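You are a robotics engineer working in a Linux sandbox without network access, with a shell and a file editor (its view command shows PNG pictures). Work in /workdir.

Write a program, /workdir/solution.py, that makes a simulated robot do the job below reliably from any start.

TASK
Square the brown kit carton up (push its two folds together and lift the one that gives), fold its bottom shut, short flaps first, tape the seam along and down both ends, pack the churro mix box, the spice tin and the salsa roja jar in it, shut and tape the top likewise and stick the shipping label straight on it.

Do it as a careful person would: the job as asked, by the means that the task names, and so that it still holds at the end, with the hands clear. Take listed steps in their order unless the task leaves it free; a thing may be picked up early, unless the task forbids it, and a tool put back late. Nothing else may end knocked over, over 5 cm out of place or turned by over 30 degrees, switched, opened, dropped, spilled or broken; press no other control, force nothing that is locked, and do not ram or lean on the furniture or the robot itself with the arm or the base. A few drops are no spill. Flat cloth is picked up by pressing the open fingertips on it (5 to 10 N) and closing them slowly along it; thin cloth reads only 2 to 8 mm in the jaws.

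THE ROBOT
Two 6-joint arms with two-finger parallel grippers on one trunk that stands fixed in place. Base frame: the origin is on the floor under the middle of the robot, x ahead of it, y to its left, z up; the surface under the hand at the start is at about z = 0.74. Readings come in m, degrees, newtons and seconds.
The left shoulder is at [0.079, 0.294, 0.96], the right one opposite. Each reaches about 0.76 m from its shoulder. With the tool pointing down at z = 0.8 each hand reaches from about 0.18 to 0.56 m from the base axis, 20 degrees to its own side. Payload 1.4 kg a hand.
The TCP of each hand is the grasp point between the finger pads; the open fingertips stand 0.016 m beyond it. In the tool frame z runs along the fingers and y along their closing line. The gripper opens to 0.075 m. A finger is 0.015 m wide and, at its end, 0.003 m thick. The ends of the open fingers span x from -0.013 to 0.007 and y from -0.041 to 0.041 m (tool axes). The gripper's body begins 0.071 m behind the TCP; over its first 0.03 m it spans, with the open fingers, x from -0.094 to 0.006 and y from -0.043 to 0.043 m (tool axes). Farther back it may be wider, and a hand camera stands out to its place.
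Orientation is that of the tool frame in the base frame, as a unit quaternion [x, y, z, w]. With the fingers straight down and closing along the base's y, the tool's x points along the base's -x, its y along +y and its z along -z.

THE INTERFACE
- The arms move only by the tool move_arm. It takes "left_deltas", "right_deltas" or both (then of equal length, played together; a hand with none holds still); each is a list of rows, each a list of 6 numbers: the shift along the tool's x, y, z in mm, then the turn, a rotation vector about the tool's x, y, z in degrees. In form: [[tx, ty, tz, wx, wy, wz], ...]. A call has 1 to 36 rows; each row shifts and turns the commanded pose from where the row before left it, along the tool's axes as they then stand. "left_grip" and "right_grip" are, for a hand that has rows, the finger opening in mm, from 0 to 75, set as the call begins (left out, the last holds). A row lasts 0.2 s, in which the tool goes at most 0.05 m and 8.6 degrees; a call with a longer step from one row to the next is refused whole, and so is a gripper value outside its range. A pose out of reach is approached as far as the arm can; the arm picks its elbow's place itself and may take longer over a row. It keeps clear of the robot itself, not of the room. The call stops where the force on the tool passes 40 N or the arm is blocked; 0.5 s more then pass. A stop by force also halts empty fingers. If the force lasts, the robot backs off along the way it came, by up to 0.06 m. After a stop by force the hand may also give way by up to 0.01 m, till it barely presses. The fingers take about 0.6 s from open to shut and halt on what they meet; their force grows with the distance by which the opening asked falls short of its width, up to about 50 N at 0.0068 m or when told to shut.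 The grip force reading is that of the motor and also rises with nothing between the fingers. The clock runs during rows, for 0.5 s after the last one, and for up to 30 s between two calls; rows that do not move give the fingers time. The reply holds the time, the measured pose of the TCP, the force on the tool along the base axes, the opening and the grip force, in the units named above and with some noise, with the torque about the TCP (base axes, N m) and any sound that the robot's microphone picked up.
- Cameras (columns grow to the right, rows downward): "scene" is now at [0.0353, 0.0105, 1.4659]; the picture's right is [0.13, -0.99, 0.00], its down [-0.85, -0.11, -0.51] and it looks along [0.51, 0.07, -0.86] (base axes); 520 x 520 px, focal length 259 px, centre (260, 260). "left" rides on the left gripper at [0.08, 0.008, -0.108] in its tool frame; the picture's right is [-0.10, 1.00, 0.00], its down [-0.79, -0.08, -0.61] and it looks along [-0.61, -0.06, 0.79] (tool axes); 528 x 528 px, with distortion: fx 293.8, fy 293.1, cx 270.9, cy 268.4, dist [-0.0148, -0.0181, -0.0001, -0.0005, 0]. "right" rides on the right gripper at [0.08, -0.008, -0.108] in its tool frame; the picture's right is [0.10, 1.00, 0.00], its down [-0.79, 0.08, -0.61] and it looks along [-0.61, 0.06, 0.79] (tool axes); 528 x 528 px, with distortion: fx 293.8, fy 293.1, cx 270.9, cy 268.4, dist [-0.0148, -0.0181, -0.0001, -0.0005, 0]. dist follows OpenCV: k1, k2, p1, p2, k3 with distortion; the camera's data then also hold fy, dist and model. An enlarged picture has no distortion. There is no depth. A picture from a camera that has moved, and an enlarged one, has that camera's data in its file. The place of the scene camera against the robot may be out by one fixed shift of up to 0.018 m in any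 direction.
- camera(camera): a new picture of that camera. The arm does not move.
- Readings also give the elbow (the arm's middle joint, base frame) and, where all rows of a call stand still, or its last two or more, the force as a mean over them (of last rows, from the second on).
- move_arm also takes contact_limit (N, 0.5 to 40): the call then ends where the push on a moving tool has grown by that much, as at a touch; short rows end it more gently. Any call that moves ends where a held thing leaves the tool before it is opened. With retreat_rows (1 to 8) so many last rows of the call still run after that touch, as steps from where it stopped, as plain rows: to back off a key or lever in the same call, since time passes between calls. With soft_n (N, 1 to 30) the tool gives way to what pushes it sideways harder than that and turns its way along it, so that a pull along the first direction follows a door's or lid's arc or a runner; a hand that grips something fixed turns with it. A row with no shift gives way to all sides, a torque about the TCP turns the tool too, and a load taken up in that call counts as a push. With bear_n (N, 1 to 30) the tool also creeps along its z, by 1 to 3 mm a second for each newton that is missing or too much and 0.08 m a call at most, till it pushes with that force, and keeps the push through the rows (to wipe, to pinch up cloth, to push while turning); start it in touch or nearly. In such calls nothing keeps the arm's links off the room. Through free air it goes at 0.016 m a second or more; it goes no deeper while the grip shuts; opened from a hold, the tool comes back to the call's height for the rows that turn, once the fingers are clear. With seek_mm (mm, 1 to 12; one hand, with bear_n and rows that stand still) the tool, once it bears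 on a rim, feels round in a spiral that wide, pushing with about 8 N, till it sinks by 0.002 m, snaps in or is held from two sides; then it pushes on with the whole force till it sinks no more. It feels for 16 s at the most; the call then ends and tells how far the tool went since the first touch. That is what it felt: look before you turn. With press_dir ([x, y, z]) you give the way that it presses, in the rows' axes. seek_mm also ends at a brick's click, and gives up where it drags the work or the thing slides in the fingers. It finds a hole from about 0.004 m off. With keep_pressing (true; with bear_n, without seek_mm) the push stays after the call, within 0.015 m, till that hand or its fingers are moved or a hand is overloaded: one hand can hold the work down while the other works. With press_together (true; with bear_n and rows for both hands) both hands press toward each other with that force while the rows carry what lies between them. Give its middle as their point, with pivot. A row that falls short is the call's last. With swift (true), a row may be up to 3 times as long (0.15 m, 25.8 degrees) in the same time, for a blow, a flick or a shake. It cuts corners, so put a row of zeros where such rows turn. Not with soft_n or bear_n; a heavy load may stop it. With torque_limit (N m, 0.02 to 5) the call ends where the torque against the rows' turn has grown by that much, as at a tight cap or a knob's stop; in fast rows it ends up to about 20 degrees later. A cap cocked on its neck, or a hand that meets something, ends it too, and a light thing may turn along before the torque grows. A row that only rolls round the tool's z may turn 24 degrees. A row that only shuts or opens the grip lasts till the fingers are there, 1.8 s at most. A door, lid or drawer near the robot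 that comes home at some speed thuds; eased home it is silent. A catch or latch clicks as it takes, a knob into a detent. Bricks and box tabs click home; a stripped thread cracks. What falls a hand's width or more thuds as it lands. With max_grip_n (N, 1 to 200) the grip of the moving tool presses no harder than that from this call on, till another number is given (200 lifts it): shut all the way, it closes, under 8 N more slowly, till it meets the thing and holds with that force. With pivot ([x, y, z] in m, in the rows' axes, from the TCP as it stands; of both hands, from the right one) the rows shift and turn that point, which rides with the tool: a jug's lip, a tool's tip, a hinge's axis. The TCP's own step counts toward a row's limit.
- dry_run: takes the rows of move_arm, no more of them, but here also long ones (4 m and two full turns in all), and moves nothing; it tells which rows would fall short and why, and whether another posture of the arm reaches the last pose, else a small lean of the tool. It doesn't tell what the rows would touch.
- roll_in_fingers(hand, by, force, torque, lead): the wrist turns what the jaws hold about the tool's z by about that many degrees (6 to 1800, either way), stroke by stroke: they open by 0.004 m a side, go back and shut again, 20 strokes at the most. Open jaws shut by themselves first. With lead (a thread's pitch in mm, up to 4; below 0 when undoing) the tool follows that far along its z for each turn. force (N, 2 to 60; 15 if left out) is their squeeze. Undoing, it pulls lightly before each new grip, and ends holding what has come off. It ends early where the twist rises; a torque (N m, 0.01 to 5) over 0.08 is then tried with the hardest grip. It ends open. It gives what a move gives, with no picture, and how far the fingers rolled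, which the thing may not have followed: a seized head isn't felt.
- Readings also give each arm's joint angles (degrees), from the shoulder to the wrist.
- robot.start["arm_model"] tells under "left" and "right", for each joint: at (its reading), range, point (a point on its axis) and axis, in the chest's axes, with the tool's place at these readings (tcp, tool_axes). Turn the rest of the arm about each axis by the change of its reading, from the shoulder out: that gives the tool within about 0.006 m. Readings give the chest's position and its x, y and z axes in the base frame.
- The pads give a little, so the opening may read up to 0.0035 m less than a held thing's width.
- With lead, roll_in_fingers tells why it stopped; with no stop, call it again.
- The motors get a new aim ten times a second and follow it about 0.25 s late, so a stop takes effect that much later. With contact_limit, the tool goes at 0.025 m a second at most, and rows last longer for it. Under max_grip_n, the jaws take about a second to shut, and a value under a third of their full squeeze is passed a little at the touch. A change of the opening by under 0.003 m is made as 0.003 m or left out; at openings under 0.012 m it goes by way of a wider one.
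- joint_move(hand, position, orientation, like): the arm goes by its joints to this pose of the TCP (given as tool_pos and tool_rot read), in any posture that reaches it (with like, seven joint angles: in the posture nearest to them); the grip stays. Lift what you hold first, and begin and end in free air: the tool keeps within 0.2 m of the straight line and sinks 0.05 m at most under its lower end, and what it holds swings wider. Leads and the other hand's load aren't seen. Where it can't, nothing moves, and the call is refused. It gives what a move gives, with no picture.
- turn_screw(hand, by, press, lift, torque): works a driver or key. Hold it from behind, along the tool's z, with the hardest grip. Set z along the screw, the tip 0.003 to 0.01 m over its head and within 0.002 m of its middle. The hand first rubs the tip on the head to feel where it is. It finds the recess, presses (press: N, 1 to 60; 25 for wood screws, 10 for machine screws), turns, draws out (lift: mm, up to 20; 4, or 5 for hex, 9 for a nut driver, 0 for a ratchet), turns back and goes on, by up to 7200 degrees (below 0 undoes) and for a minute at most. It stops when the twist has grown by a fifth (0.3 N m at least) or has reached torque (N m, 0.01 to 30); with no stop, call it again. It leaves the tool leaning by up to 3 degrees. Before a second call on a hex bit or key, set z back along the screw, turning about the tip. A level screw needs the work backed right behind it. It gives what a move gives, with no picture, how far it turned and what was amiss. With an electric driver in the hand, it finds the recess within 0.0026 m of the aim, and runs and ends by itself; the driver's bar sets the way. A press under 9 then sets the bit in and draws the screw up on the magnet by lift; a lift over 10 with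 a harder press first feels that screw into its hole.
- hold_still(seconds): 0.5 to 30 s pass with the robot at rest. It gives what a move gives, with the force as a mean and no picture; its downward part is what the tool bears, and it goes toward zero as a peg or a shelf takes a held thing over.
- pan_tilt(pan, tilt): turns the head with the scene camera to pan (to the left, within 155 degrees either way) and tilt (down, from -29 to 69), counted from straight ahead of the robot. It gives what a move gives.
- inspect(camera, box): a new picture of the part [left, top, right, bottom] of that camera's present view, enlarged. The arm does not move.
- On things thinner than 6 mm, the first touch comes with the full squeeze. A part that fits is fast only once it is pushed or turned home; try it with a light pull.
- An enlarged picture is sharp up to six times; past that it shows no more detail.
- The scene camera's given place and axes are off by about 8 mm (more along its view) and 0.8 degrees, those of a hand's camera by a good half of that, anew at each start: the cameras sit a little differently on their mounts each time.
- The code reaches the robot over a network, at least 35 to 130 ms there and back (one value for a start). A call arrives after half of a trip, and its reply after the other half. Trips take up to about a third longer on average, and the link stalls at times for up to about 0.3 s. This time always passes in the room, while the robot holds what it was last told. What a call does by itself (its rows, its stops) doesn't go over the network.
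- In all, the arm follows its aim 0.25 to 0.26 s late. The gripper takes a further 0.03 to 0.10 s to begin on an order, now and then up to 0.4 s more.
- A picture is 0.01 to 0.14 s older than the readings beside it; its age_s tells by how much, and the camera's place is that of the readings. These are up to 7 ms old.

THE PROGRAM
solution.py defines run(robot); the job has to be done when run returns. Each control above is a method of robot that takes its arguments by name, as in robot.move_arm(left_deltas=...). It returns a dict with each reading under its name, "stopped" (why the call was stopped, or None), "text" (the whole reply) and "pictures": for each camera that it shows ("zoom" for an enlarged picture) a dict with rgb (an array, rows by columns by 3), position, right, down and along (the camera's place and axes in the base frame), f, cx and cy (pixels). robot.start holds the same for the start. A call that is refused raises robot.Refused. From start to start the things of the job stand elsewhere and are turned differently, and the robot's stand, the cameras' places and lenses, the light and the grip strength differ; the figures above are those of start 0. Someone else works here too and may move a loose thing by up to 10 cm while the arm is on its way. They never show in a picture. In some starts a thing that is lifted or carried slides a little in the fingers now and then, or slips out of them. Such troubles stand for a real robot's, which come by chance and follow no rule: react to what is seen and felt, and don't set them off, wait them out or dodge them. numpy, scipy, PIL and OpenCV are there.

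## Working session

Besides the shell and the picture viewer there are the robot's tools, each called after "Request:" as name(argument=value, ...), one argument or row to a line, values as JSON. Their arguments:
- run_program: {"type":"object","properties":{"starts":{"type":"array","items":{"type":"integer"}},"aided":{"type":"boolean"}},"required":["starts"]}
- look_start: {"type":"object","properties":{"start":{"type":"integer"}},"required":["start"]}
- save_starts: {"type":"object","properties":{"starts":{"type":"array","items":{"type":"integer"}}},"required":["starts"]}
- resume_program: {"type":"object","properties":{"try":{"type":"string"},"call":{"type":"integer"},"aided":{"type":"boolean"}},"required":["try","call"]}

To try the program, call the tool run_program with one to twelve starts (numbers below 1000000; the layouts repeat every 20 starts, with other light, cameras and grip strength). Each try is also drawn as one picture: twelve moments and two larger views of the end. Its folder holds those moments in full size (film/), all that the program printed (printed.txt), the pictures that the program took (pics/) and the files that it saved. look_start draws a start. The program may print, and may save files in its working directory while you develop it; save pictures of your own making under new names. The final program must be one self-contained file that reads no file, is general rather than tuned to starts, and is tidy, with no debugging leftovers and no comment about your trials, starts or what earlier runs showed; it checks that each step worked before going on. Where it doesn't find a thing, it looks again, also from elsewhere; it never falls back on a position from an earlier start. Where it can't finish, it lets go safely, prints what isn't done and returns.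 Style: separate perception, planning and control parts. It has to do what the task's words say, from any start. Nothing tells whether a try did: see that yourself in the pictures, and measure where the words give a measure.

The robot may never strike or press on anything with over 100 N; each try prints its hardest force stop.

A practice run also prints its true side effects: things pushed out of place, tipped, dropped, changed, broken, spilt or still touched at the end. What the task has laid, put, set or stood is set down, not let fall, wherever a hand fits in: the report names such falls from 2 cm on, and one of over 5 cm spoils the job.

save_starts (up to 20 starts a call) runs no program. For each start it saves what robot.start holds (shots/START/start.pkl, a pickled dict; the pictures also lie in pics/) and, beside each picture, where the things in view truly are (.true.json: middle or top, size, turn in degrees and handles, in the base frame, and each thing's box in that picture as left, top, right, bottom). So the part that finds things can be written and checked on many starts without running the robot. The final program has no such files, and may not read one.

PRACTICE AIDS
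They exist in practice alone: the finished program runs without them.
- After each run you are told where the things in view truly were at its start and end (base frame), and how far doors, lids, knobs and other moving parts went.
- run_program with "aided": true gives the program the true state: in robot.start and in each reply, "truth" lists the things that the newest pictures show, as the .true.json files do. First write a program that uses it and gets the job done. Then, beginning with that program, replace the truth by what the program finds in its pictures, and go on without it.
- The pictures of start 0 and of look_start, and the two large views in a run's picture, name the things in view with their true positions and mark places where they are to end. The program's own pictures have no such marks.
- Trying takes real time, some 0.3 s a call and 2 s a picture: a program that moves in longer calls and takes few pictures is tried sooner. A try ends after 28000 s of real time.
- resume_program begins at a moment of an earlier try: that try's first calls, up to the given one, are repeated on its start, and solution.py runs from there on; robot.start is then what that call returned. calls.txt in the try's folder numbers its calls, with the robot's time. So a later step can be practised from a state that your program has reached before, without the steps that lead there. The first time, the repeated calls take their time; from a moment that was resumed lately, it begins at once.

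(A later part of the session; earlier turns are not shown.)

```bash
cd /workdir; sed -n 268,318p src/80_job.py; cat src/75_roller.py src/90_run.py
```

```text
        rig, other, across = self.rig, OTHER[hand], self.carton.lid[:3, 1]
        flap = np.equal(LONG, "back" if hand == LEFT else "front")
        bent = self.carton.long[flap][0]
        k, least = 1 + sum(angle < bent - 5 for angle, _ in PLOUGHING[1:]), 6 if bent < 5 else 2.5
        rig.stroke({hand: poses[:k], **({other: [backing]} if backing else {})})
        origin, sway, force = rig.lag(other), np.zeros(3), (least + .5) * pushes[k]
        for _ in range(len(poses) + 7):
            paths = {hand: [Aim(shifted(leaning_into(poses[k], pushes[k], .007), sway), force)]}
            if backing:
                paths[other] = [Aim(backing.T, backing.force - np.clip(force @ across, -BACKING, BACKING) * across)]
            self.note_carton(self.carton.but(long=np.maximum(self.carton.long, flap * SPRUNG * PLOUGHING[k][0] / 90)))
            rig.stroke(paths, speed=.1)
            swayed = bool(backing) * (origin - rig.lag(other)) @ across * across
            lag, sway = rig.lag(hand) + swayed - sway, swayed
            if k == len(poses) - 1:
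                return sway
            force = force + rig.force_for(hand, lag)
            pushing, aside = np.clip(force @ pushes[k], least, 14), force - force @ pushes[k] * pushes[k]
            k += int(lag @ pushes[k] < .009 and abs(lag @ np.cross(pushes[k], self.carton.lid[:3, 0])) < .012)
            force = pushing * pushes[k] + aside / max(1, np.linalg.norm(aside) / 4)
        self.creased = self.carton.long[0] > 25
        raise Failure("a long flap does not give")

    def crease(self, wall):
        """Bends a short flap in between the jaws; the hand bears down through the carton's middle."""
        rig, carton = self.rig, self.carton
        hand, (*poses, entry, exit) = planned(*plan_creasing(carton, wall, self.room.without("carton")), "crease a short flap")
        self.rest(OTHER[hand])
        rig.travel({hand: entry}, {hand: LEADING_GAP})
        self.expect_carton()
        self.grip_flap(hand, poses[0])
        bending = [*poses[1:-1], between(*poses[-3:-1], 1.25)]
        self.note_carton(carton.but(short=np.where(np.equal(SHORT, wall), CREASED, carton.short)))
        rig.stroke({hand: [Aim(T, -3.5 * Z, apply(inv(T), carton.lid[:3, 3])) for T in bending]}, speed=.1, wait=2)
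        rig.stroke({hand: poses[-1:]})
        rig.grip({hand: LEADING_GAP})
        rig.stroke({hand: [exit]}, speed=.2)
        if not self.see_carton() or abs(self.carton.corner - 90) > 14:
            raise Failure("the carton went askew under a short flap")

    def overbend_short_flaps(self):
        """Bends both short flaps far past level, since they spring back by two fifths."""
        rig = self.rig
        poses, pushes = planned(*plan_overbending(self.carton, self.room.without("carton")), "fold the short flaps")
        rig.travel({hand: poses[hand][0] for hand in HANDS}, dict.fromkeys(HANDS, 0))
        self.expect_carton()
        rig.stroke({hand: [poses[hand][1], Aim(poses[hand][2], 1.5 * pushes[hand][2])] for hand in HANDS}, speed=.1)
        self.note_carton(self.carton.but(short=60))
        forces = np.full(2, 4.5)
        for k in (3, 4, 5, 6, 6):
            rig.stroke({hand: [Aim(leaning_into(poses[hand][k], pushes[hand][k], .018), force * pushes[hand][k])]


# ======================================================================================
# Control: the tape gun's roller
# ======================================================================================

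FEELING = 2.5  # a touch too light for tape to stick


class Roller:
    """Guides the roller along the tape's way.

    Sight and touch tell how far it is off its reckoned place: by one shift in the room and one that turns with the gun.
    """

    def __init__(self, rig, carton):
        self.rig, self.carton = rig, carton
        self.errors, self.doubt = np.zeros(6), np.diag([.007, .007, .007, .009, .006, .004]) ** 2
        self.aside, self.drag, self.left_lag = 0., 0., None
        self.follow()

    def gun(self):
        return self.rig.tool(RIGHT) @ self.rig.loads[RIGHT].T

    def error(self, gun):
        return self.errors[:3] + gun[:3, :3] @ self.errors[3:]

    def learn(self, direction, value, noise):
        """Takes in the error that was measured along a direction, and tells by how much that was a surprise."""
        row = np.r_[direction, direction @ self.gun()[:3, :3]]
        gain, surprise = self.doubt @ row / (row @ self.doubt @ row + noise ** 2), value - row @ self.errors
        self.errors, self.doubt = self.errors + gain * surprise, self.doubt - np.outer(gain, row @ self.doubt)
        return surprise

    def follow(self):
        """While the left hand holds the carton, it feels how that sways or slides."""
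        lag = None if self.rig.idle(LEFT) else self.rig.lag(LEFT) * [1, 1, 0]
        if lag is not None and self.left_lag is not None:
            self.carton = self.carton.but(place=self.carton.place + self.left_lag - lag)
        self.left_lag = lag

    def sight(self):
        """Measures the gun with the scene camera, unless its hub is hidden."""
        view = self.rig.view("scene", apply(self.gun(), HUB) + .06 * CORNERS, bare=[RIGHT])
        values, directions, fit = find_hub(view, self.gun())
        if fit > SURE:
            for direction, value in zip(directions, values):
                self.learn(direction, value, .005)

    def aim(self, along, elevation, off=0., force=0., drag=0.):
        gun, push = on_seam(self.carton, along, elevation, off)
        held = self.rig.loads[RIGHT].T
        return Aim(shifted(gun, self.aside * gun[:3, 2] - self.error(gun)) @ inv(held),
                   force * push + drag * np.cross(push, gun[:3, 2]), apply(held, ROLLER))

    def come(self, along, elevation):
        self.rig.travel({RIGHT: self.aim(along, elevation, .035).T})
        self.sight()
        self.glide((along, elevation, .01))

    def glide(self, *steps):
        """Takes the roller through places (along, elevation, off) without pressing."""
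        self.rig.stroke({RIGHT: [self.aim(*step) for step in steps]})
        self.follow()

    def bear(self, along, elevation, force=LAYING, rolling=False):
        """Presses at a place, or rolls to it; tells how much deeper than expected the roller went."""
        rig = self.rig
        rig.stroke({RIGHT: [self.aim(along, elevation, 0, force, rolling * self.drag)]}, speed=.1)
        self.follow()
        gun, push = on_seam(self.carton, along, elevation)
        error = (apply(gun, ROLLER) - apply(self.gun(), ROLLER)) @ push
        if rolling and error - self.error(gun) @ push < -.015:
            raise Failure("the roller has run off the carton")
        self.doubt[:3, :3] += .003 ** 2 * np.outer(push, push)
        self.drag = rolling * np.clip(rig.exerted(RIGHT) @ np.cross(push, gun[:3, 2]), -1.5, 2.5)
        return -self.learn(push, error, .001)

    def land(self, along, elevation):
        """Feels for the carton, then comes down on it from close by, since a press from afar makes the roller swerve."""
        for _ in range(4):
            deeper = self.bear(along, elevation, FEELING)
            self.glide((along, elevation, .002))
            if deeper < .008:
                return self.bear(along, elevation)
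        raise Failure("the roller does not meet the carton")

    def roll(self, places, taped):
        """Rolls from the first place through the others. Where no tape is heard to run on bare card, it tries again to either side."""
        for start, end in zip(places, places[1:]):
            for swerve in (0, .013, -.026, None):
                self.bear(*end, LAYING + .5 * bool(swerve), rolling=True)
                if taped or self.rig.heard("rip"):
                    break
                if swerve is None:
                    raise Failure("the tape does not take")
                self.glide((*end, .01))
                self.aside += swerve
                self.glide((*start, .01))
                self.land(*start)


def run(robot):
    job = Job(robot)
    steps = job.steps()
    try:
        while steps:
            job.attempt(*steps[0][1:])
            steps.pop(0)
    except (Failure, robot.Refused) as failure:
        print(f"Stopped because {failure}. Not done:", "; ".join(step[0] for step in steps))
    for ending in (job.let_go, job.return_gun, job.let_go):
        try:
            ending()
        except (Failure, robot.Refused) as failure:
            print(f"Could not tidy up: {failure}")
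```

```bash
cd /workdir; cat src/60_rig.py
```

```text
# ======================================================================================
# Control: the robot, moved in true (calibrated) poses
# ======================================================================================

ROW_TIME, ROW_SHIFT, ROW_TURN, ROWS_A_CALL = .2, .048, 8.2, 36


class Stopped(Failure):
    """The robot ended a move early."""


class Load:
    """What a hand carries: its name, its pose in the tool frame, its weight and where that acts."""

    def __init__(self, name, T, weight=0., middle=(0, 0, 0)):
        self.name, self.T, self.weight, self.middle = name, T, weight, apply(T, middle)


class Rig:
    def __init__(self, robot, room):
        self.robot, self.room, self.calibration = robot, room, Calibration()
        self.reply, self.read_poses, self.readings, self.widths = {}, {}, {}, {}
        self.read(robot.start)
        self.commanded = dict(self.read_poses)
        self.aims = {hand: Aim(self.tool(hand)) for hand in HANDS}
        self.shares = dict.fromkeys(HANDS, 1.)  # of the aims' forces
        self.openings = dict(self.widths)
        self.loads = {hand: None for hand in HANDS}
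        self.routes = {hand: [] for hand in HANDS}
        self.scene = robot.start["pictures"]["scene"]

    def read(self, reply):
        self.reply = reply
        for hand in HANDS:
            self.read_poses[hand] = pose(reply[hand + "_tool_pos"], Rotation.from_quat(reply[hand + "_tool_rot"]).as_matrix())
            self.readings[hand] = np.delete(reply[hand + "_joint angles"], 2)
            exact = inverse(hand, self.read_poses[hand])[0]
            if np.abs(exact - self.readings[hand]).max() < .5:
                self.readings[hand] = exact
            self.widths[hand] = reply[hand + "_gripper_width"]

    def angles(self, hand):
        return self.readings[hand] + self.calibration.offsets[hand]

    def tool(self, hand):
        return forward(hand, self.angles(hand))

    def balls(self, hand, width=None):
        load = self.loads[hand]
        carried = thing_balls(load.name, load.T) if load else NO_BALLS
        return np.vstack([hand_balls(self.widths[hand] if width is None else width), carried])

    def body(self, hand):
        return arm_balls(hand, self.angles(hand), self.balls(hand))

    def recalibrate(self, calibration):
        self.calibration = calibration
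        self.aims = {hand: Aim(self.tool(hand)) for hand in HANDS}

    def command_for(self, hand, q, aim=None, share=1.):
        """The pose to command so that the arm comes to rest at the true angles q, with a share of the aim's force."""
        ahead = q - self.calibration.offsets[hand]
        if self.loads[hand]:
            ahead = ahead + give(hand, q, self.loads[hand].middle, self.loads[hand].weight * Z)
        if aim is not None and aim.force.any():
            ahead = ahead + share * straining(hand, q, aim.at, aim.force)[0]
        return forward(hand, np.clip(ahead, LIMITS[:, 0] + .5, LIMITS[:, 1] - .5))

    def rows(self, hand, poses):
        steps = [inv(a) @ b for a, b in zip([self.commanded[hand], *poses], poses)]
        return [np.r_[1000 * step[:3, 3], rotation_vector(step[:3, :3])].tolist() for step in steps]

    def send(self, commands, openings=None, **options):
        """Plays equally long lists of commanded poses, one per row."""
        for first in range(0, max(len(poses) for poses in commands.values()), ROWS_A_CALL):
            call = dict(options)
            for hand, poses in commands.items():
                poses = poses[first:first + ROWS_A_CALL]
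                call[hand + "_deltas"], self.commanded[hand] = self.rows(hand, poses), poses[-1]
                if first == 0 and hand in (openings or {}):
                    self.openings[hand] = openings[hand]
                    call[hand + "_grip"] = 1000 * float(openings[hand])
            self.read(self.robot.move_arm(**call))
            stop = self.reply["stopped"]
            if stop:
                self.commanded = dict(self.read_poses)
                self.aims = {hand: Aim(self.tool(hand)) for hand in HANDS}
                raise Stopped(stop)

    def crowded(self, commands, openings):
        """Whether the robot would cut the rows short because the poses commanded for its arms meet."""
        bodies = [arm_balls(hand, inverse(hand, np.array(commands.get(hand, [self.commanded[hand]])))[0],
                            hand_balls(max(self.widths[hand], openings.get(hand, 0)))) for hand in HANDS]
        if apart(*bodies).min() > .007:
            return False
        rows = {hand + "_deltas": self.rows(hand, poses[::-1 - len(poses) // 12][::-1]) for hand, poses in commands.items()}
        return "other arm" in self.robot.dry_run(**rows)["text"]

    def along(self, paths, share, speed, turning):
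        """The commands, row by row, that take the hands through their aims with a share of the forces."""
        commands = {hand: [] for hand in paths}
        last, aims = dict(self.commanded), dict(self.aims)

        def command(hand, aim):
            return self.command_for(hand, reaching(hand, aim.T), aim, share)

        for k in range(max(len(path) for path in paths.values())):
            goals = {hand: path[min(k, len(path) - 1)] for hand, path in paths.items()}
            ends = {hand: command(hand, aim) for hand, aim in goals.items()}
            spans = np.array([gap(last[hand], ends[hand]) for hand in paths]).max(0)
            count = max(1, int(np.ceil((spans / [speed, turning]).max() / ROW_TIME - .1)))
            for hand in paths:
                drift = inv(command(hand, aims[hand])) @ last[hand]
                for t in np.arange(1, count + 1) / count:
                    commands[hand].append(command(hand, aims[hand].toward(goals[hand], t)) @ between(drift, np.eye(4), t))
            last.update(ends)
            aims.update(goals)
        return commands

    def stroke(self, paths, speed=.12, turning=35, openings=None, wait=0., **options):
        """Takes the hands through their lists of aims or poses, in step and in straight lines."""
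        paths = {hand: [a if isinstance(a, Aim) else Aim(a) for a in path] for hand, path in paths.items()}
        pressing = {hand: [aim] for hand, aim in self.aims.items() if aim.force.any()}
        for share in (1, .88, .76, .64, .5, 1):
            commands = self.along(paths if share == 1 else {**pressing, **paths}, share, speed, turning)
            if not self.crowded(commands, openings or {}):
                break
        self.aims.update({hand: path[-1] for hand, path in paths.items()})
        self.shares.update(dict.fromkeys(commands, share))
        rest = round(wait / ROW_TIME)
        self.send(self.paced({hand: poses + poses[-1:] * rest for hand, poses in commands.items()}), openings, **options)

    def paced(self, commands, factor=1):
        """Splits the rows that are too long."""
        result = {hand: [] for hand in commands}
        last = dict(self.commanded)
        for poses in zip(*commands.values()):
            spans = np.array([gap(last[hand], T) for hand, T in zip(commands, poses)]).max(0)
            count = int((spans / [ROW_SHIFT, ROW_TURN]).max() / factor) + 1
            for hand, T in zip(commands, poses):
                result[hand] += [between(last[hand], T, (k + 1) / count) for k in range(count)]
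                last[hand] = T
        return result

    def grip(self, openings, wait=.4, **options):
        self.send({hand: [self.commanded[hand]] * max(1, round(wait / ROW_TIME)) for hand in openings}, openings, **options)

    def pause(self, seconds):
        while seconds > .4:
            self.read(self.robot.hold_still(seconds=min(seconds, 30.)))
            seconds -= 30

    def travel(self, goals, openings=None):
        """Brings the hands to their poses through free air, together where they can."""
        changes = {hand: width for hand, width in (openings or {}).items() if abs(width - self.openings[hand]) > .001}
        if changes:
            self.grip(changes, .2, max_grip_n=200)
        solids = self.room.without()
        balls = {hand: self.balls(hand, changes.get(hand)) for hand in HANDS}
        targets = {hand: reaching(hand, T) for hand, T in goals.items()}
        for order in itertools.permutations(goals):
            at, routes = {hand: self.angles(hand) for hand in HANDS}, {}
            try:
                for hand in order:
                    other = arm_balls(OTHER[hand], at[OTHER[hand]], balls[OTHER[hand]])
                    routes[hand] = find_route(hand, at[hand], targets[hand], balls[hand], solids, other, self.routes[hand])
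                    at[hand] = targets[hand]
                break
            except Failure:
                if order[-1] == next(iter(goals)):
                    raise
        self.routes.update(routes)
        pace = 1 if any(self.loads[hand] for hand in goals) else 2
        rows = {hand: self.timed(hand, route, pace) for hand, route in routes.items()}
        if len(rows) == 2:
            first, second = order
            for delay in range(len(rows[first]) + 1):
                timing = {first: rows[first], second: rows[second][:1] * delay + rows[second]}
                count = max(len(q) for q in timing.values())
                timing = {hand: np.array(q + q[-1:] * (count - len(q))) for hand, q in timing.items()}
                if apart(*(arm_balls(hand, timing[hand], balls[hand]) for hand in HANDS)).min() > .03:
                    break
            rows = timing
        commands = {hand: [self.command_for(hand, q) for q in angles[1:]] for hand, angles in rows.items()}
        self.aims.update({hand: Aim(T) for hand, T in goals.items()})
        self.send(self.paced(commands, pace), **({"swift": True} if pace > 1 else {}))
        for hand, T in goals.items():
            if (np.array(gap(self.tool(hand), T)) > np.array([.007, 2.5]) * (2 if self.loads[hand] else 1)).any():
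                self.restate(hand)

    def restate(self, hand):
        """Gives the commanded pose outright; rows only add to it, and the robot loses it at every stop."""
        T = self.commanded[hand]
        with contextlib.suppress(self.robot.Refused):
            self.read(self.robot.joint_move(hand=hand, position=T[:3, 3].tolist(), like=list(self.reply[hand + "_joint angles"]),
                                            orientation=Rotation.from_matrix(T[:3, :3]).as_quat().tolist()))

    @staticmethod
    def timed(hand, route, pace):
        """The joint angles at each row of a route, slower around its corners."""
        rows = [route[0]]
        for a, b in zip(route, route[1:]):
            tools = forward(hand, np.linspace(a, b, 9))
            span = max((np.array(gap(p, q)) / [ROW_SHIFT, ROW_TURN]).max() for p, q in zip(tools, tools[1:])) * 8.3
            steps = np.ones(int(span / pace) + 1 + (pace > 1))
            steps[[0, -1]] = 1 / pace
            rows += [a + (b - a) * t for t in np.cumsum(steps) / steps.sum()]
        return rows

    def settle(self, *hands, within=.002):
        """Moves hands that stand in free air by what they still lack to their aims."""
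        commands = {}
        for hand in hands:
            lack = self.aims[hand].T @ inv(self.tool(hand))
            distance, angle = gap(self.aims[hand].T, self.tool(hand))
            if distance > within or angle > 1.5:
                commands[hand] = [lack @ self.commanded[hand]]
        if commands:
            self.send(self.paced(commands))

    def holds(self, hand):
        """Whether the jaws are still as far apart as their load keeps them."""
        load = self.loads[hand]
        return load is not None and (load.name == LABEL or abs(self.widths[hand] - gripped_width(load.name)) < .007)

    def idle(self, hand):
        return self.loads[hand] is None and not self.aims[hand].force.any()

    def lag(self, hand):
        """From where the aimed point of the tool is to where it should be."""
        aim = self.aims[hand]
        return apply(aim.T, aim.at) - apply(self.tool(hand), aim.at)

    def exerted(self, hand):
        """The force that the aimed point of the tool exerts, judged by the yielding of the joints."""
        aim, q = self.aims[hand], self.angles(hand)
        share = self.shares[hand] * straining(hand, q, aim.at, aim.force)[1]
        return share * aim.force + np.linalg.solve(compliance(hand, q, aim.at), self.lag(hand))

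    def lift_off(self, hand, height=.04):
        """Ends a downward press where the hand has come to be, so that it drags nothing along."""
        here = shifted(self.aims[hand].T, -self.lag(hand) * [1, 1, 0])
        self.stroke({hand: [here, shifted(here, height * Z)]}, speed=.15)

    def heard(self, sound):
        return any(sound in line.partition("heard:")[2] for line in self.reply["text"].splitlines())

    def force_for(self, hand, shift):
        """The force that takes the aimed point of the tool most of this way against a steady resistance."""
        return np.linalg.solve(compliance(hand, self.angles(hand), self.aims[hand].at) + .001 * np.eye(3), shift)

    def face_table(self):
        """Turns the head, where the scene camera rides on it, to the middle of the table."""
        if "head pan, tilt" in self.robot.start:
            self.read(self.robot.pan_tilt(pan=-15, tilt=57))
            self.scene = self.robot.camera(camera="scene")["pictures"]["scene"]

    def view(self, camera, around=None, bare=()):
        """A new view; the scene camera's is enlarged to the given points. What a bare hand holds is not masked."""
        if around is None:
            picture = self.robot.camera(camera=camera)["pictures"][camera]
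        else:
            whole = View("scene", self.scene, picture_pose(self.scene) @ self.calibration.errors["scene"])
            uv, size = whole.project(around), np.array(whole.rgb.shape[1::-1])
            low, high = np.clip(uv.min(0), 0, size - 60), np.clip(uv.max(0), 60, size)
            picture = self.robot.inspect(camera="scene", box=[int(c) for c in (*low, *high)])["pictures"]["zoom"]
        view = View(camera, picture, picture_pose(picture))
        view.readings = dict(self.readings)
        view.mount = view.T if camera == "scene" else inv(self.read_poses[camera]) @ view.T
        view.T = self.calibration.camera_pose(view)
        for hand in HANDS:
            view.hide(*(arm_balls(hand, self.angles(hand), hand_balls(self.widths[hand])) if hand in bare else self.body(hand)))
        if camera == "scene" and np.linalg.norm(view.T[:2, 3]) > .2:
            view.hide(np.linspace([0, 0, .6], [0, 0, 1.45], 30), np.full(30, .035))
            view.hide(np.array([[.03, y, 1.47] for y in (-.05, 0, .05)]), np.full(3, .06))
        return view
```

```bash
cd /workdir; cat src/70_bench.py; cat dev/full.py; cat lib/harness.py
```

```text
# ======================================================================================
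# Control: keeping track of the things on the table, and carrying them
# ======================================================================================

SURE, LIKELY = .4, .3  # the least fits at which a thing counts as seen
NEAR, FAR = (.02, .02, 8), (.12, .12, 30)


def planned(plan, score, what):
    if score <= -9:
        raise Failure(f"no way to {what}")
    return plan


class Bench:
    def __init__(self, robot):
        self.room = Room()
        self.rig = Rig(robot, self.room)
        self.table = None
        self.carton = None
        self.poses, self.homes = {}, {}
        self.packed = {}  # poses in the carton
        self.lost = set()

    def rest(self, *hands):
        goals = {hand: rest_pose(hand) for hand in hands if gap(self.rig.tool(hand), rest_pose(hand))[0] > .04}
        if goals:
            self.rig.travel(goals)

    def idle_hands(self):
        return [hand for hand in HANDS if self.rig.idle(hand)]

    def overview(self):
        return [self.rig.view("scene", CORNERS * [.3, .24, .04] + [.5, y, TABLE + .04]) for y in (.25, -.17, -.6)]

    def survey(self):
        """Finds all things and calibrates the arms and cameras on them."""
        rig, room = self.rig, self.room
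        room.solids["unknown"] = UNKNOWN
        rig.face_table()
        rig.travel({hand: rest_pose(hand) for hand in HANDS}, dict.fromkeys(HANDS, OPEN))
        views = self.overview()
        self.table, (carton, fit) = find_table(views), find_flat_carton(views)
        if fit < .15:
            raise Failure("the flat carton is not to be seen")
        carton = carton.place
        found = {name: find_thing(views, name, whereabouts(name, carton, self.table)) for name in SHAPES}
        looks = [look_poses(hand, apply(planar(*carton, TABLE), [.075 - .11 * SIDE[hand], 0, 0]), room.without(), 5)
                 for hand in HANDS]
        for poses in zip(*looks):
            rig.travel(dict(zip(HANDS, poses)))
            views += [rig.view(hand) for hand in HANDS]
        calibration, carton, places, share = calibrate(views, carton, {n: p for n, (p, q) in found.items() if q > SURE})
        if share < .6:
            raise Failure("the cameras do not agree on the things' places")
        rig.recalibrate(calibration)
        self.table = find_table(views[:3])
        room.solids[LEAFLET] = leaflet_solids(find_leaflet(views[:3], carton)[0])
        self.note_carton(Carton(carton, corner=FLAT))
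        self.poses = {}
        for name, place in places.items():
            self.confirm(name, views, resting(name, *place))
        for name in sorted(set(SHAPES) - set(self.poses)):
            self.find(name, whereabouts(name, carton, self.table), views)
        room.solids["feeder"] = [solid(self.poses[LABEL], FEEDER_SIZE, FEEDER_MIDDLE)]
        del room.solids["unknown"]

    def note(self, name, T):
        self.poses[name], self.room.solids[name] = T, thing_solids(name, T)
        self.lost.discard(name)

    def note_carton(self, carton):
        self.carton, self.room.solids["carton"] = carton, sheets(carton.faces())

    def look_from(self, hand, target):
        rig = self.rig
        rig.travel({hand: look_poses(hand, target, self.room.without(), 1, rig.body(OTHER[hand]))[0]}, {hand: OPEN})
        return rig.view(hand)

    def sight_carton(self, *guesses, hand=None):
        """The best fit of the carton in a new view, near the guesses or else far around them; the first is favoured."""
        middle = self.carton.T[:3, 3]
        views = [self.look_from(hand, middle) if hand else self.rig.view("scene", middle + CORNERS * [.2, .25, .1])]
        fits = [fit_carton(views, guess, NEAR) for guess in guesses]
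        if max(fit for _, fit in fits) < .5:
            fits += [fit_carton(views, guess, FAR) for guess in guesses]
        carton, fit = fits[np.argmax([fit + .04 * (k % len(guesses) == 0) for k, (_, fit) in enumerate(fits)])]
        skews = (-7, 7) if fit < .5 and carton.loose and carton.corner > 70 else ()
        return max([(carton, fit)] + [fit_carton(views, carton.but(corner=carton.corner + skew), NEAR) for skew in skews],
                   key=lambda found: found[1])

    def see_carton(self, *other_guesses):
        """Measures the carton; if need be with the idle hands out of the way, and then with their cameras."""
        found = self.sight_carton(self.carton, *other_guesses)
        for hand in [None] * bool(self.idle_hands()) + self.idle_hands()[::-1]:
            if found[1] < SURE:
                self.rest(*set(self.idle_hands()) - {hand})
                found = max(found, self.sight_carton(self.carton, *other_guesses, hand=hand), key=lambda found: found[1])
        if found[1] > LIKELY:
            self.note_carton(found[0])
        return found[1] > LIKELY

    def expect_carton(self):
        """Makes sure that the carton has stayed in its place while the hands came to it."""
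        carton, fit = self.sight_carton(self.carton)
        if fit > SURE and carton.off(self.carton.place) > .016:
            self.note_carton(carton)
            raise Failure("the carton is not where it was")

    def confirm(self, name, views, T):
        """Whether the views show the thing about at this pose; if so, its true pose is noted."""
        place, fit = fit_thing(views, name, place_of(T), (.012, .012, 8))
        if fit > SURE:
            self.note(name, resting(name, *place))
        return fit > SURE

    def find(self, name, where=None, views=()):
        """Looks for a thing with the scene camera, then with the idle hands from above."""
        where = where or on_table(self.table)
        others = [apply(T, ROLL * (other == GUN)) for other, T in self.poses.items()
                  if other != name and other in self.room.solids]

        def allowed(x, y):
            return np.all([where(x, y)] + [np.hypot(x - p[0], y - p[1]) > .035 for p in others], 0)

        if not views:
            self.rest(*self.idle_hands())
        views = list(views) or self.overview()
        lookouts = [(hand, np.array([self.table[0] + depth, SIDE[hand] * y, TABLE]))
                    for hand in sorted(self.idle_hands(), reverse=name == GUN)
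                    for depth, y in ((.15, .15), (.25, .05), (.15, .35 if hand == LEFT else .5))]
        for hand, target in [(None, None)] + lookouts:
            if hand:
                self.rest(*set(self.idle_hands()) - {hand})
                views.append(self.look_from(hand, target))
            place, fit = max((find_thing(some, name, allowed) for some in (views, views[-1:])), key=lambda found: found[1])
            if fit > SURE:
                return self.note(name, resting(name, *place))
        raise Failure(f"the {name} is not to be seen")

    def take(self, hand, name, grasp):
        """Picks a thing up; false, after a new look for it, if it is not where it was or is missed."""
        rig, believed = self.rig, self.poses[name]
        rig.travel({hand: backed(believed @ grasp, APPROACH)}, {hand: OPEN})
        if not self.confirm(name, [rig.view(hand)], believed):
            self.find(name)
            moved = place_of(self.poses[name]) - place_of(believed)
            moved[2] = wrap(moved[2], {GUN: 360, JAR: 1}.get(name, 180))
            if np.linalg.norm(moved[:2]) > .015 or abs(moved[2]) > 10:
                return False
            self.note(name, resting(name, *(place_of(believed) + moved)))
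            rig.travel({hand: backed(self.poses[name] @ grasp, APPROACH)}, {hand: OPEN})
        at = self.poses[name] @ grasp
        rig.stroke({hand: [backed(at, .045), at]}, wait=.2)
        if gap(rig.tool(hand), at)[0] < .012:
            rig.grip({hand: 0}, max_grip_n=SQUEEZES[name])
            if abs(rig.widths[hand] - gripped_width(name)) < .006:
                del self.room.solids[name]
                self.homes.setdefault(name, self.poses[name])
                rig.loads[hand] = Load(name, inv(rig.tool(hand)) @ self.poses[name], WEIGHTS[name], ROLL * (name == GUN))
                rig.stroke({hand: [shifted(at, (.05 if name == GUN else .02) * Z)]})
                return True
        rig.grip({hand: OPEN}, max_grip_n=200)
        rig.stroke({hand: [backed(at, APPROACH)]})
        self.find(name)
        return False

    def put(self, hand, goal):
        """Sets what the hand holds down at the goal and backs away."""
        rig, load = self.rig, self.rig.loads[hand]
        at = goal @ inv(load.T)
        rig.travel({hand: shifted(at, (.04 if load.name == GUN else .02) * Z)})
        rig.stroke({hand: [shifted(at, -.002 * Z)]}, speed=.08)
        if not rig.holds(hand):
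            raise Failure(f"the {load.name} has slipped out of the fingers")
        rig.loads[hand] = None
        rig.stroke({hand: [at]})
        rig.grip({hand: OPEN}, max_grip_n=200)
        self.note(load.name, resting(load.name, *place_of(rig.tool(hand) @ load.T)))
        rig.stroke({hand: [backed(at, APPROACH)]}, speed=.2)
        if not self.confirm(load.name, [rig.view(hand)], self.poses[load.name]):
            self.find(load.name)

    def carry(self, name, choose, hands=HANDS):
        """Carries a thing to the best of the goals; choose() gives these and their costs."""
        for _ in range(3):
            hand, grasp, goal = plan_transfer(name, self.poses[name], *choose(), self.room.without(name), hands)
            self.rest(*set(self.idle_hands()) - {hand})
            if self.take(hand, name, grasp):
                return self.put(hand, goal)
        raise Failure(f"the {name} could not be picked up")

    def back_off(self):
        """Draws the hands back from whatever they touch, each the way that gains it most room."""
        rig, solids = self.rig, self.room.without()
        for hand in HANDS:
            if rig.loads[hand] and not rig.holds(hand):
                self.lost.add(rig.loads[hand].name)
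                rig.loads[hand] = None
            if not rig.loads[hand] and rig.openings[hand] < rig.widths[hand] - .0015:
                rig.grip({hand: min(rig.widths[hand] + .015, OPEN)}, max_grip_n=200)
        rig.stroke({hand: [rig.tool(hand)] for hand in HANDS})
        for _ in range(3):
            paths = {}
            for hand in HANDS:
                T = rig.tool(hand)
                ways = unit([Z, -T[:3, 2], Z - T[:3, 2], Z - T[:3, 2] + SIDE[hand] * Y - X])
                margin, room = ease(hand, np.array([T] + [shifted(T, .045 * way) for way in ways]), rig.balls(hand), solids)
                if room[0] < .025 and (margin[1:] > 0).any():
                    paths[hand] = [shifted(T, .045 * ways[room[1:].argmax()])]
            if paths:
                rig.stroke(paths, speed=.08)

    def let_go(self):
        """Frees the hands, sets down what they hold and takes them to their rests."""
        self.back_off()
        for hand in HANDS:
            load = self.rig.loads[hand]
            if load and load.name != LABEL:
                self.put(hand, self.poses[load.name])
        self.rest(*HANDS)
def body(robot): whole(robot)
"""dev harness: logging, checkpoints for resume"""
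import os,re,sys,time,pickle,contextlib,traceback,glob
import numpy as np, cv2
from core import *
np.set_printoptions(precision=3,suppress=True,linewidth=200)
class Spy:
    def __init__(s,robot,n=0): s.r=robot;s.start=robot.start;s.Refused=robot.Refused;s.n=n;s.truth={};s.clock=0;s.see(robot.start)
    seen={}
    def odd(s,l):
        k=re.sub(r'[-\d.]+','',l)[:40];s.seen[k]=s.seen.get(k,0)+1
        if s.seen[k]<=2 or 'heard' in l: print(f'[{s.n}]  text:',l[:150])
    def see(s,rep):
        s.clock=rep.get('clock',s.clock)
        t=rep.get('truth') or []
        if isinstance(t,dict): t=t.get('things',[])
        for x in t: s.truth[x['name']]=x
    def __getattr__(s,name):
        f=getattr(s.r,name)
        def call(**k):
            try: rep=f(**k)
            finally: s.n+=1
            s.see(rep)
            if rep.get('stopped'): print('  !stopped',name,rep['stopped'])
            if name=='dry_run' and 'other arm' in rep['text']: print(f'[{s.n}]  crowded',[f.name for f in traceback.extract_stack()][-5:-3],re.findall(r'row \d+: [^;)]*',rep['text'])[:1])
            elif name in('move_arm','joint_move','hold_still'):
                for l in rep['text'].splitlines():
                    if 'heard' in l and 'rip' not in l or not re.match(r'\s*(left|right|clock|chest|head|heard|pic|scene|truth|stopped|time|$)',l,re.I): s.odd(l)
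            return rep
        return call
SPY=None;DRY=False
def start_no():
    m=re.search(r'start(\d+)',os.getcwd());return int(m.group(1)) if m else -1
def say(*a): print(f'[{SPY.n} {SPY.clock:.0f}s]',*a)
def save(job,tag):
    r=job.rig.robot;job.rig.robot=None
    pickle.dump((job,SPY.n,SPY.truth),open(f'ck_{tag}.pkl','wb'));job.rig.robot=r
def load(path):
    job,SPY.n,SPY.truth=pickle.load(open(path,'rb'));job.rig.robot=SPY
    if not hasattr(job.rig,'routes'): job.rig.routes={h:[] for h in HANDS}
    if not hasattr(job,'taped'): job.taped=0;job.labelled=False;job.rig.shares=dict.fromkeys(HANDS,1.)
    if DRY:
        m=SPY.r;m.job=job;Bench.belief=lambda b:b.carton and b.carton.faces();rig=job.rig;m.T={h:rig.tool(h) for h in HANDS};m.th.update(job.poses);m.w=dict(rig.widths)
        for h,l in rig.loads.items(): m.held[h]=l and (l.name,l.T)
        rig.calibration=Calibration();rig.commanded=dict(m.T);rig.read(m.reply());rig.scene=m.start['pictures']['scene']
    elif 'left_tool_pos' in SPY.start: job.rig.read(SPY.start)
    return job
def snap(job,p,r=.2,tag=''):
    v=job.rig.view('scene',CORNERS*r*[1,1,.5]+p);cv2.imwrite(f'snap_{SPY.n:03d}{tag}.png',v.rgb[...,::-1]);return v
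def tr(name,*keys):
    t=SPY.truth.get(name)
    return t and [t.get(k) for k in keys or ('centre','yaw','tilt')]
def flaps(end):
    return [SPY.truth.get(f'brown kit carton {w} {end} flap',{}).get('now') for w in WALLS]
def corner():
    for k,t in SPY.truth.items():
        if 'left wall' in k: return t['now']
        if 'back wall' in k: return 180-t['now']
def main(robot,body):
    global SPY
    SPY=Spy(robot)
    with open('log.txt','w',buffering=1) as f, contextlib.redirect_stdout(f):
        try: body(SPY)
        except Exception: traceback.print_exc(limit=-4,file=f)
        say('end')
TRACE=None
def n0(v): return '['+' '.join('%.0f'%x if x is not None else '-' for x in v)+']'
def trace(job):
    """logs every move to trace.txt"""
    global TRACE,JOB
    JOB=job;keep_views()
    TRACE=open('trace.txt','a',buffering=1);send=Rig.send
    def logged(rig,commands,*a,**k):
        names=[f.name for f in traceback.extract_stack()[:-1] if f.name not in('send','logged','main','run','<module>')][-3:]
        try: send(rig,commands,*a,**k)
        finally:
            G=job.carton.ground[:3,:3] if job.carton else np.eye(3);t=''
            for h in [h for h in HANDS if h in commands or rig.aims[h].force.any()]:
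                A=rig.aims[h];t+=f" {h[0].upper()}{'' if rig.shares[h]==1 else '*%.2f'%rig.shares[h]} lag{n0((apply(rig.tool(h),A.at)-apply(A.T,A.at))@G*1e3)} F{n0(np.array(rig.reply[h+'_contact_force'])@G)} w{rig.widths[h]*1e3:.0f}"
            c=tr('brown kit carton');end='top' if job.carton and job.carton.stance==ON_BOTTOM else 'bottom'
            snd=' '.join(re.findall(r'[^.\n]*(?:heard|ound:|microphone)[^.\n]*',rig.reply['text']))
            if c: t+=f" | {n0(np.array(c[0])*1e3)} {c[1]:.0f} {c[2]} c{corner() or 0:.0f} {n0(flaps(end))}"
            print(f"{SPY.n} {SPY.clock:.0f}s {'/'.join(names)}{t} {snd} {rig.reply['stopped'] or ''}",file=TRACE)
            if 'lay_label' in names and LEFT in commands and not DRY and 'shift' not in names and 'rest' not in names:
                print('   label',tr('shipping label','centre','yaw','tilt'),'tip',n0(apply(rig.tool(LEFT),fingertip())*1e3),file=TRACE)
                rig.view(LEFT);rig.view('scene',apply(rig.tool(LEFT),CORNERS*.1))
    Rig.send=logged
def hsnap(job,hand,tag='h'): cv2.imwrite(f'snap_{SPY.n+1:03d}{tag}.png',job.rig.view(hand).rgb[...,::-1])
def true_carton(job):
    t=tr('brown kit carton')
    if not t: return job.carton
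    c=job.carton;yaw=c.place[2]+wrap(t[1]-c.place[2],180);p=np.array(t[0])[:2]
    n=heading(yaw+90)[:2];p=p+.077*n*np.sign((c.place[:2]-p)@n);return c.but(place=(p[0],p[1],yaw))
def true_gun(job):
    """corrects the load pose by the truth (gun not flat)"""
    rig=job.rig;g=SPY.truth['red tape gun'];T=rig.tool(RIGHT)@rig.loads[RIGHT].T;h,c=apply(inv(T),[g['handles'][0],g['centre']])
    a=unit([.094,.017,0]);b=unit(c-h);ax=np.cross(a,b);D=pose(h,turn(np.degrees(ax)));say('gun error',n0(h*1e3),n0(np.degrees(ax)));rig.loads[RIGHT].T=rig.loads[RIGHT].T@D
def look_at(hand,target,facing,solids,other,dist=(.45,.65)):
    r=np.random.default_rng(0);S=unit(r.normal(0,1,(20000,3)));S=S[(S@facing<-.25)&(S[:,2]<-.1)&(S[:,0]<.35)]
    P=np.array([placed(frame(s,unit(r.normal(0,1,3)))@frame(unit([-.7,0,.79]),X).T,EYE,target-r.uniform(*dist)*s) for s in S]);m=merit(hand,P[:,None],hand_balls(OPEN),solids,.03);P,S=P[m>.5],S[m>.5]
    d=apart(arm_balls(hand,inverse(hand,P)[0],hand_balls(OPEN)),other);k=np.argmax(np.minimum(d,.05)*20-.5*np.abs(S@facing+.65));say('look',S[k],d[k]);return P[k]
def hzoom(job,hand,p,r):
    rig=job.rig
    if not hasattr(rig,'hv') or hand not in rig.hv: rig.hv={hand:rig.view(hand)}
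    v=rig.hv[hand];v.readings=dict(rig.readings);v.T=rig.calibration.camera_pose(v);uv=v.project(np.array([p]))[0];d=np.linalg.norm(p-v.T[:3,3]);k=int(293*r/d);uv=np.clip(uv,k,527-k)
    pic=rig.robot.inspect(camera=hand,box=[int(uv[0]-k),int(uv[1]-k),int(uv[0]+k),int(uv[1]+k)])['pictures']['zoom'];cv2.imwrite(f'snap_{SPY.n:03d}h.png',pic['rgb'][...,::-1])
def watch(job):
    """logs the roller's steps"""
    for name in ('bear','sight'):
        def wrapd(r,*a,f=getattr(Roller,name),name=name,**k):
            out=f(r,*a,**k);rig=r.rig;c=r.carton;G=rig.tool(RIGHT)@rig.loads[RIGHT].T;g=SPY.truth.get('red tape gun');t=''
            if g:
                tc=true_carton(job);h,m=np.array(g['handles'][0]),np.array(g['centre']);d=m-apply(G,[.094,.017,0]);t=n0(apply(inv(tc.lid),apply(G,ROLLER)+d+(d-(h-G[:3,3]))*1.4)*1e3)+' box'+n0((tc.place-c.place)*[1e3,1e3,1])
            say(name,n0(np.multiply(a,[1e3,1,1][:len(a)])),'%.0f'%(1e3*(out or 0)),'RIP'*rig.heard('rip'),'at',n0(apply(inv(c.lid),apply(G,ROLLER)+r.error(G))*1e3),'true',t,'F',n0(rig.exerted(RIGHT)@c.lid[:3,:3]),'e',n0(r.error(G)@c.lid[:3,:3]*1e3));return out
        setattr(Roller,name,wrapd)
def ends(job):
    rig=job.rig;c=job.carton
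    for h in HANDS:
        rig.travel({h:look_at(h,apply(c.lid,[-END*SIDE[h],0,-.02]),-SIDE[h]*c.lid[:3,0],job.room.without(),rig.body(OTHER[h]),(.25,.4))},{h:OPEN});hsnap(job,h,h[0]);job.rest(h)
    snap(job,c.lid[:3,3])

def keep_views():
    """saves each view with its pose and the truth, for offline vision work"""
    view=Rig.view
    def logged(rig,*a,**k):
        v=view(rig,*a,**k)
        if not DRY: pickle.dump((dict(camera=v.camera,T=v.T,K=v.K,dist=v.dist,mount=v.mount,readings=v.readings,clear=v.clear.astype(bool),png=cv2.imencode('.png',v.rgb)[1]),SPY.truth,
            [f.name for f in traceback.extract_stack()[:-1]][-4:],JOB and (JOB.carton,JOB.poses)),open(f'view_{SPY.n:03d}.pkl','wb'))
        return v
    Rig.view=logged
JOB=None
def get_view(path):
    d,truth,names,state=pickle.load(open(path,'rb'));K=d['K']
    v=View(d['camera'],dict(rgb=cv2.imdecode(d['png'],1),f=K[0,0],fy=K[1,1],cx=K[0,2],cy=K[1,2],dist=d['dist']),d['T'])
    v.clear=d['clear'].astype(np.float32);v.mount=d['mount'];v.readings=d['readings'];v.truth=truth;v.names=names;v.state=state;return v

TN={BOX:BOX,TIN:TIN,JAR:JAR,GUN:'red tape gun',LABEL:'shipping label'}
def true_place(job):
    """true place of the carton in the program's convention, and its tilt"""
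    t=tr('brown kit carton')
    if not t: return None
    if t[0][2]<.76: return np.array([*t[0][:2],t[1]])
    if job.carton.stance==LYING: return np.array([*t[0][:2],job.carton.place[2]+wrap(t[1]-job.carton.place[2],180)])
    return true_carton(job).place
def spy_on(job):
    """logs failures, sightings and picks"""
    def wrap_(cls,name,after):
        f=getattr(cls,name)
        def g(s,*a,**k):
            out=f(s,*a,**k);after(s,out,*a);return out
        setattr(cls,name,g)
    def sighted(b,out,*a):
        c,fit=out;t=true_place(b);who=[f.name for f in traceback.extract_stack()[:-2] if f.name not in('g','attempt','see_carton','main','body','run','<module>','h')][-2:]
        say(' see','/'.join(who),'%.2f'%fit,c.stance[:9],n0(c.place*[1e3,1e3,1]),'c%.0f'%c.corner,n0([*c.short,*c.long]),'err',t is not None and n0((c.place-t)*[1e3,1e3,1]),'c%.0f'%(corner() or 0),n0(flaps('top' if c.stance==ON_BOTTOM else 'bottom')))
    def confirmed(b,out,name,*a):
        t=SPY.truth.get(TN[name]);p=place_of(b.poses[name]) if name in b.poses else np.zeros(3)
        say(' confirm',name[:5],out,n0(p*[1e3,1e3,1]),t and n0([*((p[:2]-(t['handles'][0] if name==GUN else t['centre'])[:2])*1e3),wrap(p[2]-t['yaw'],180)*(name!=JAR)]))
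    wrap_(Job,'label_on_carton',lambda b,o:say(' label at',o is not None and n0(o*[1e3,1e3,1]),tr('shipping label','centre','yaw','tilt')));wrap_(Bench,'sight_carton',sighted);wrap_(Bench,'confirm',confirmed);wrap_(Bench,'find',lambda b,o,n,*a:confirmed(b,'found',n))
    init=Failure.__init__
    def failed(e,*a):
        init(e,*a);who=[f.name for f in traceback.extract_stack()[:-1] if f.name not in('g','attempt','main','body','run','<module>','send','logged')][-4:]
        if who[-1]!='find_route': say('FAIL','/'.join(who),str(a[0])[:110])
    Failure.__init__=failed
def whole(robot,resume=None,first=0,last=99):
    Bench.belief=lambda b:b.carton and b.carton.faces()
    b=load(resume) if resume else Job(robot)
    trace(b);watch(b);spy_on(b)
    if DRY: robot.r.job=b
    try:
        for k,step in list(enumerate(b.steps()))[first:last]:
            b.attempt(*step[1:]);say('DONE',k,step[0]);save(b,str(k))
            if k in(3,8,9) and not DRY: snap(b,b.carton.lid[:3,3],.16)
    except Failure: traceback.print_exc(limit=-3,file=sys.stdout)
    if last==99:
        b.let_go()
        if GUN in b.homes: b.return_gun()
        b.let_go()
        if b.carton.stance==ON_BOTTOM and not DRY: ends(b)
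    return b
```

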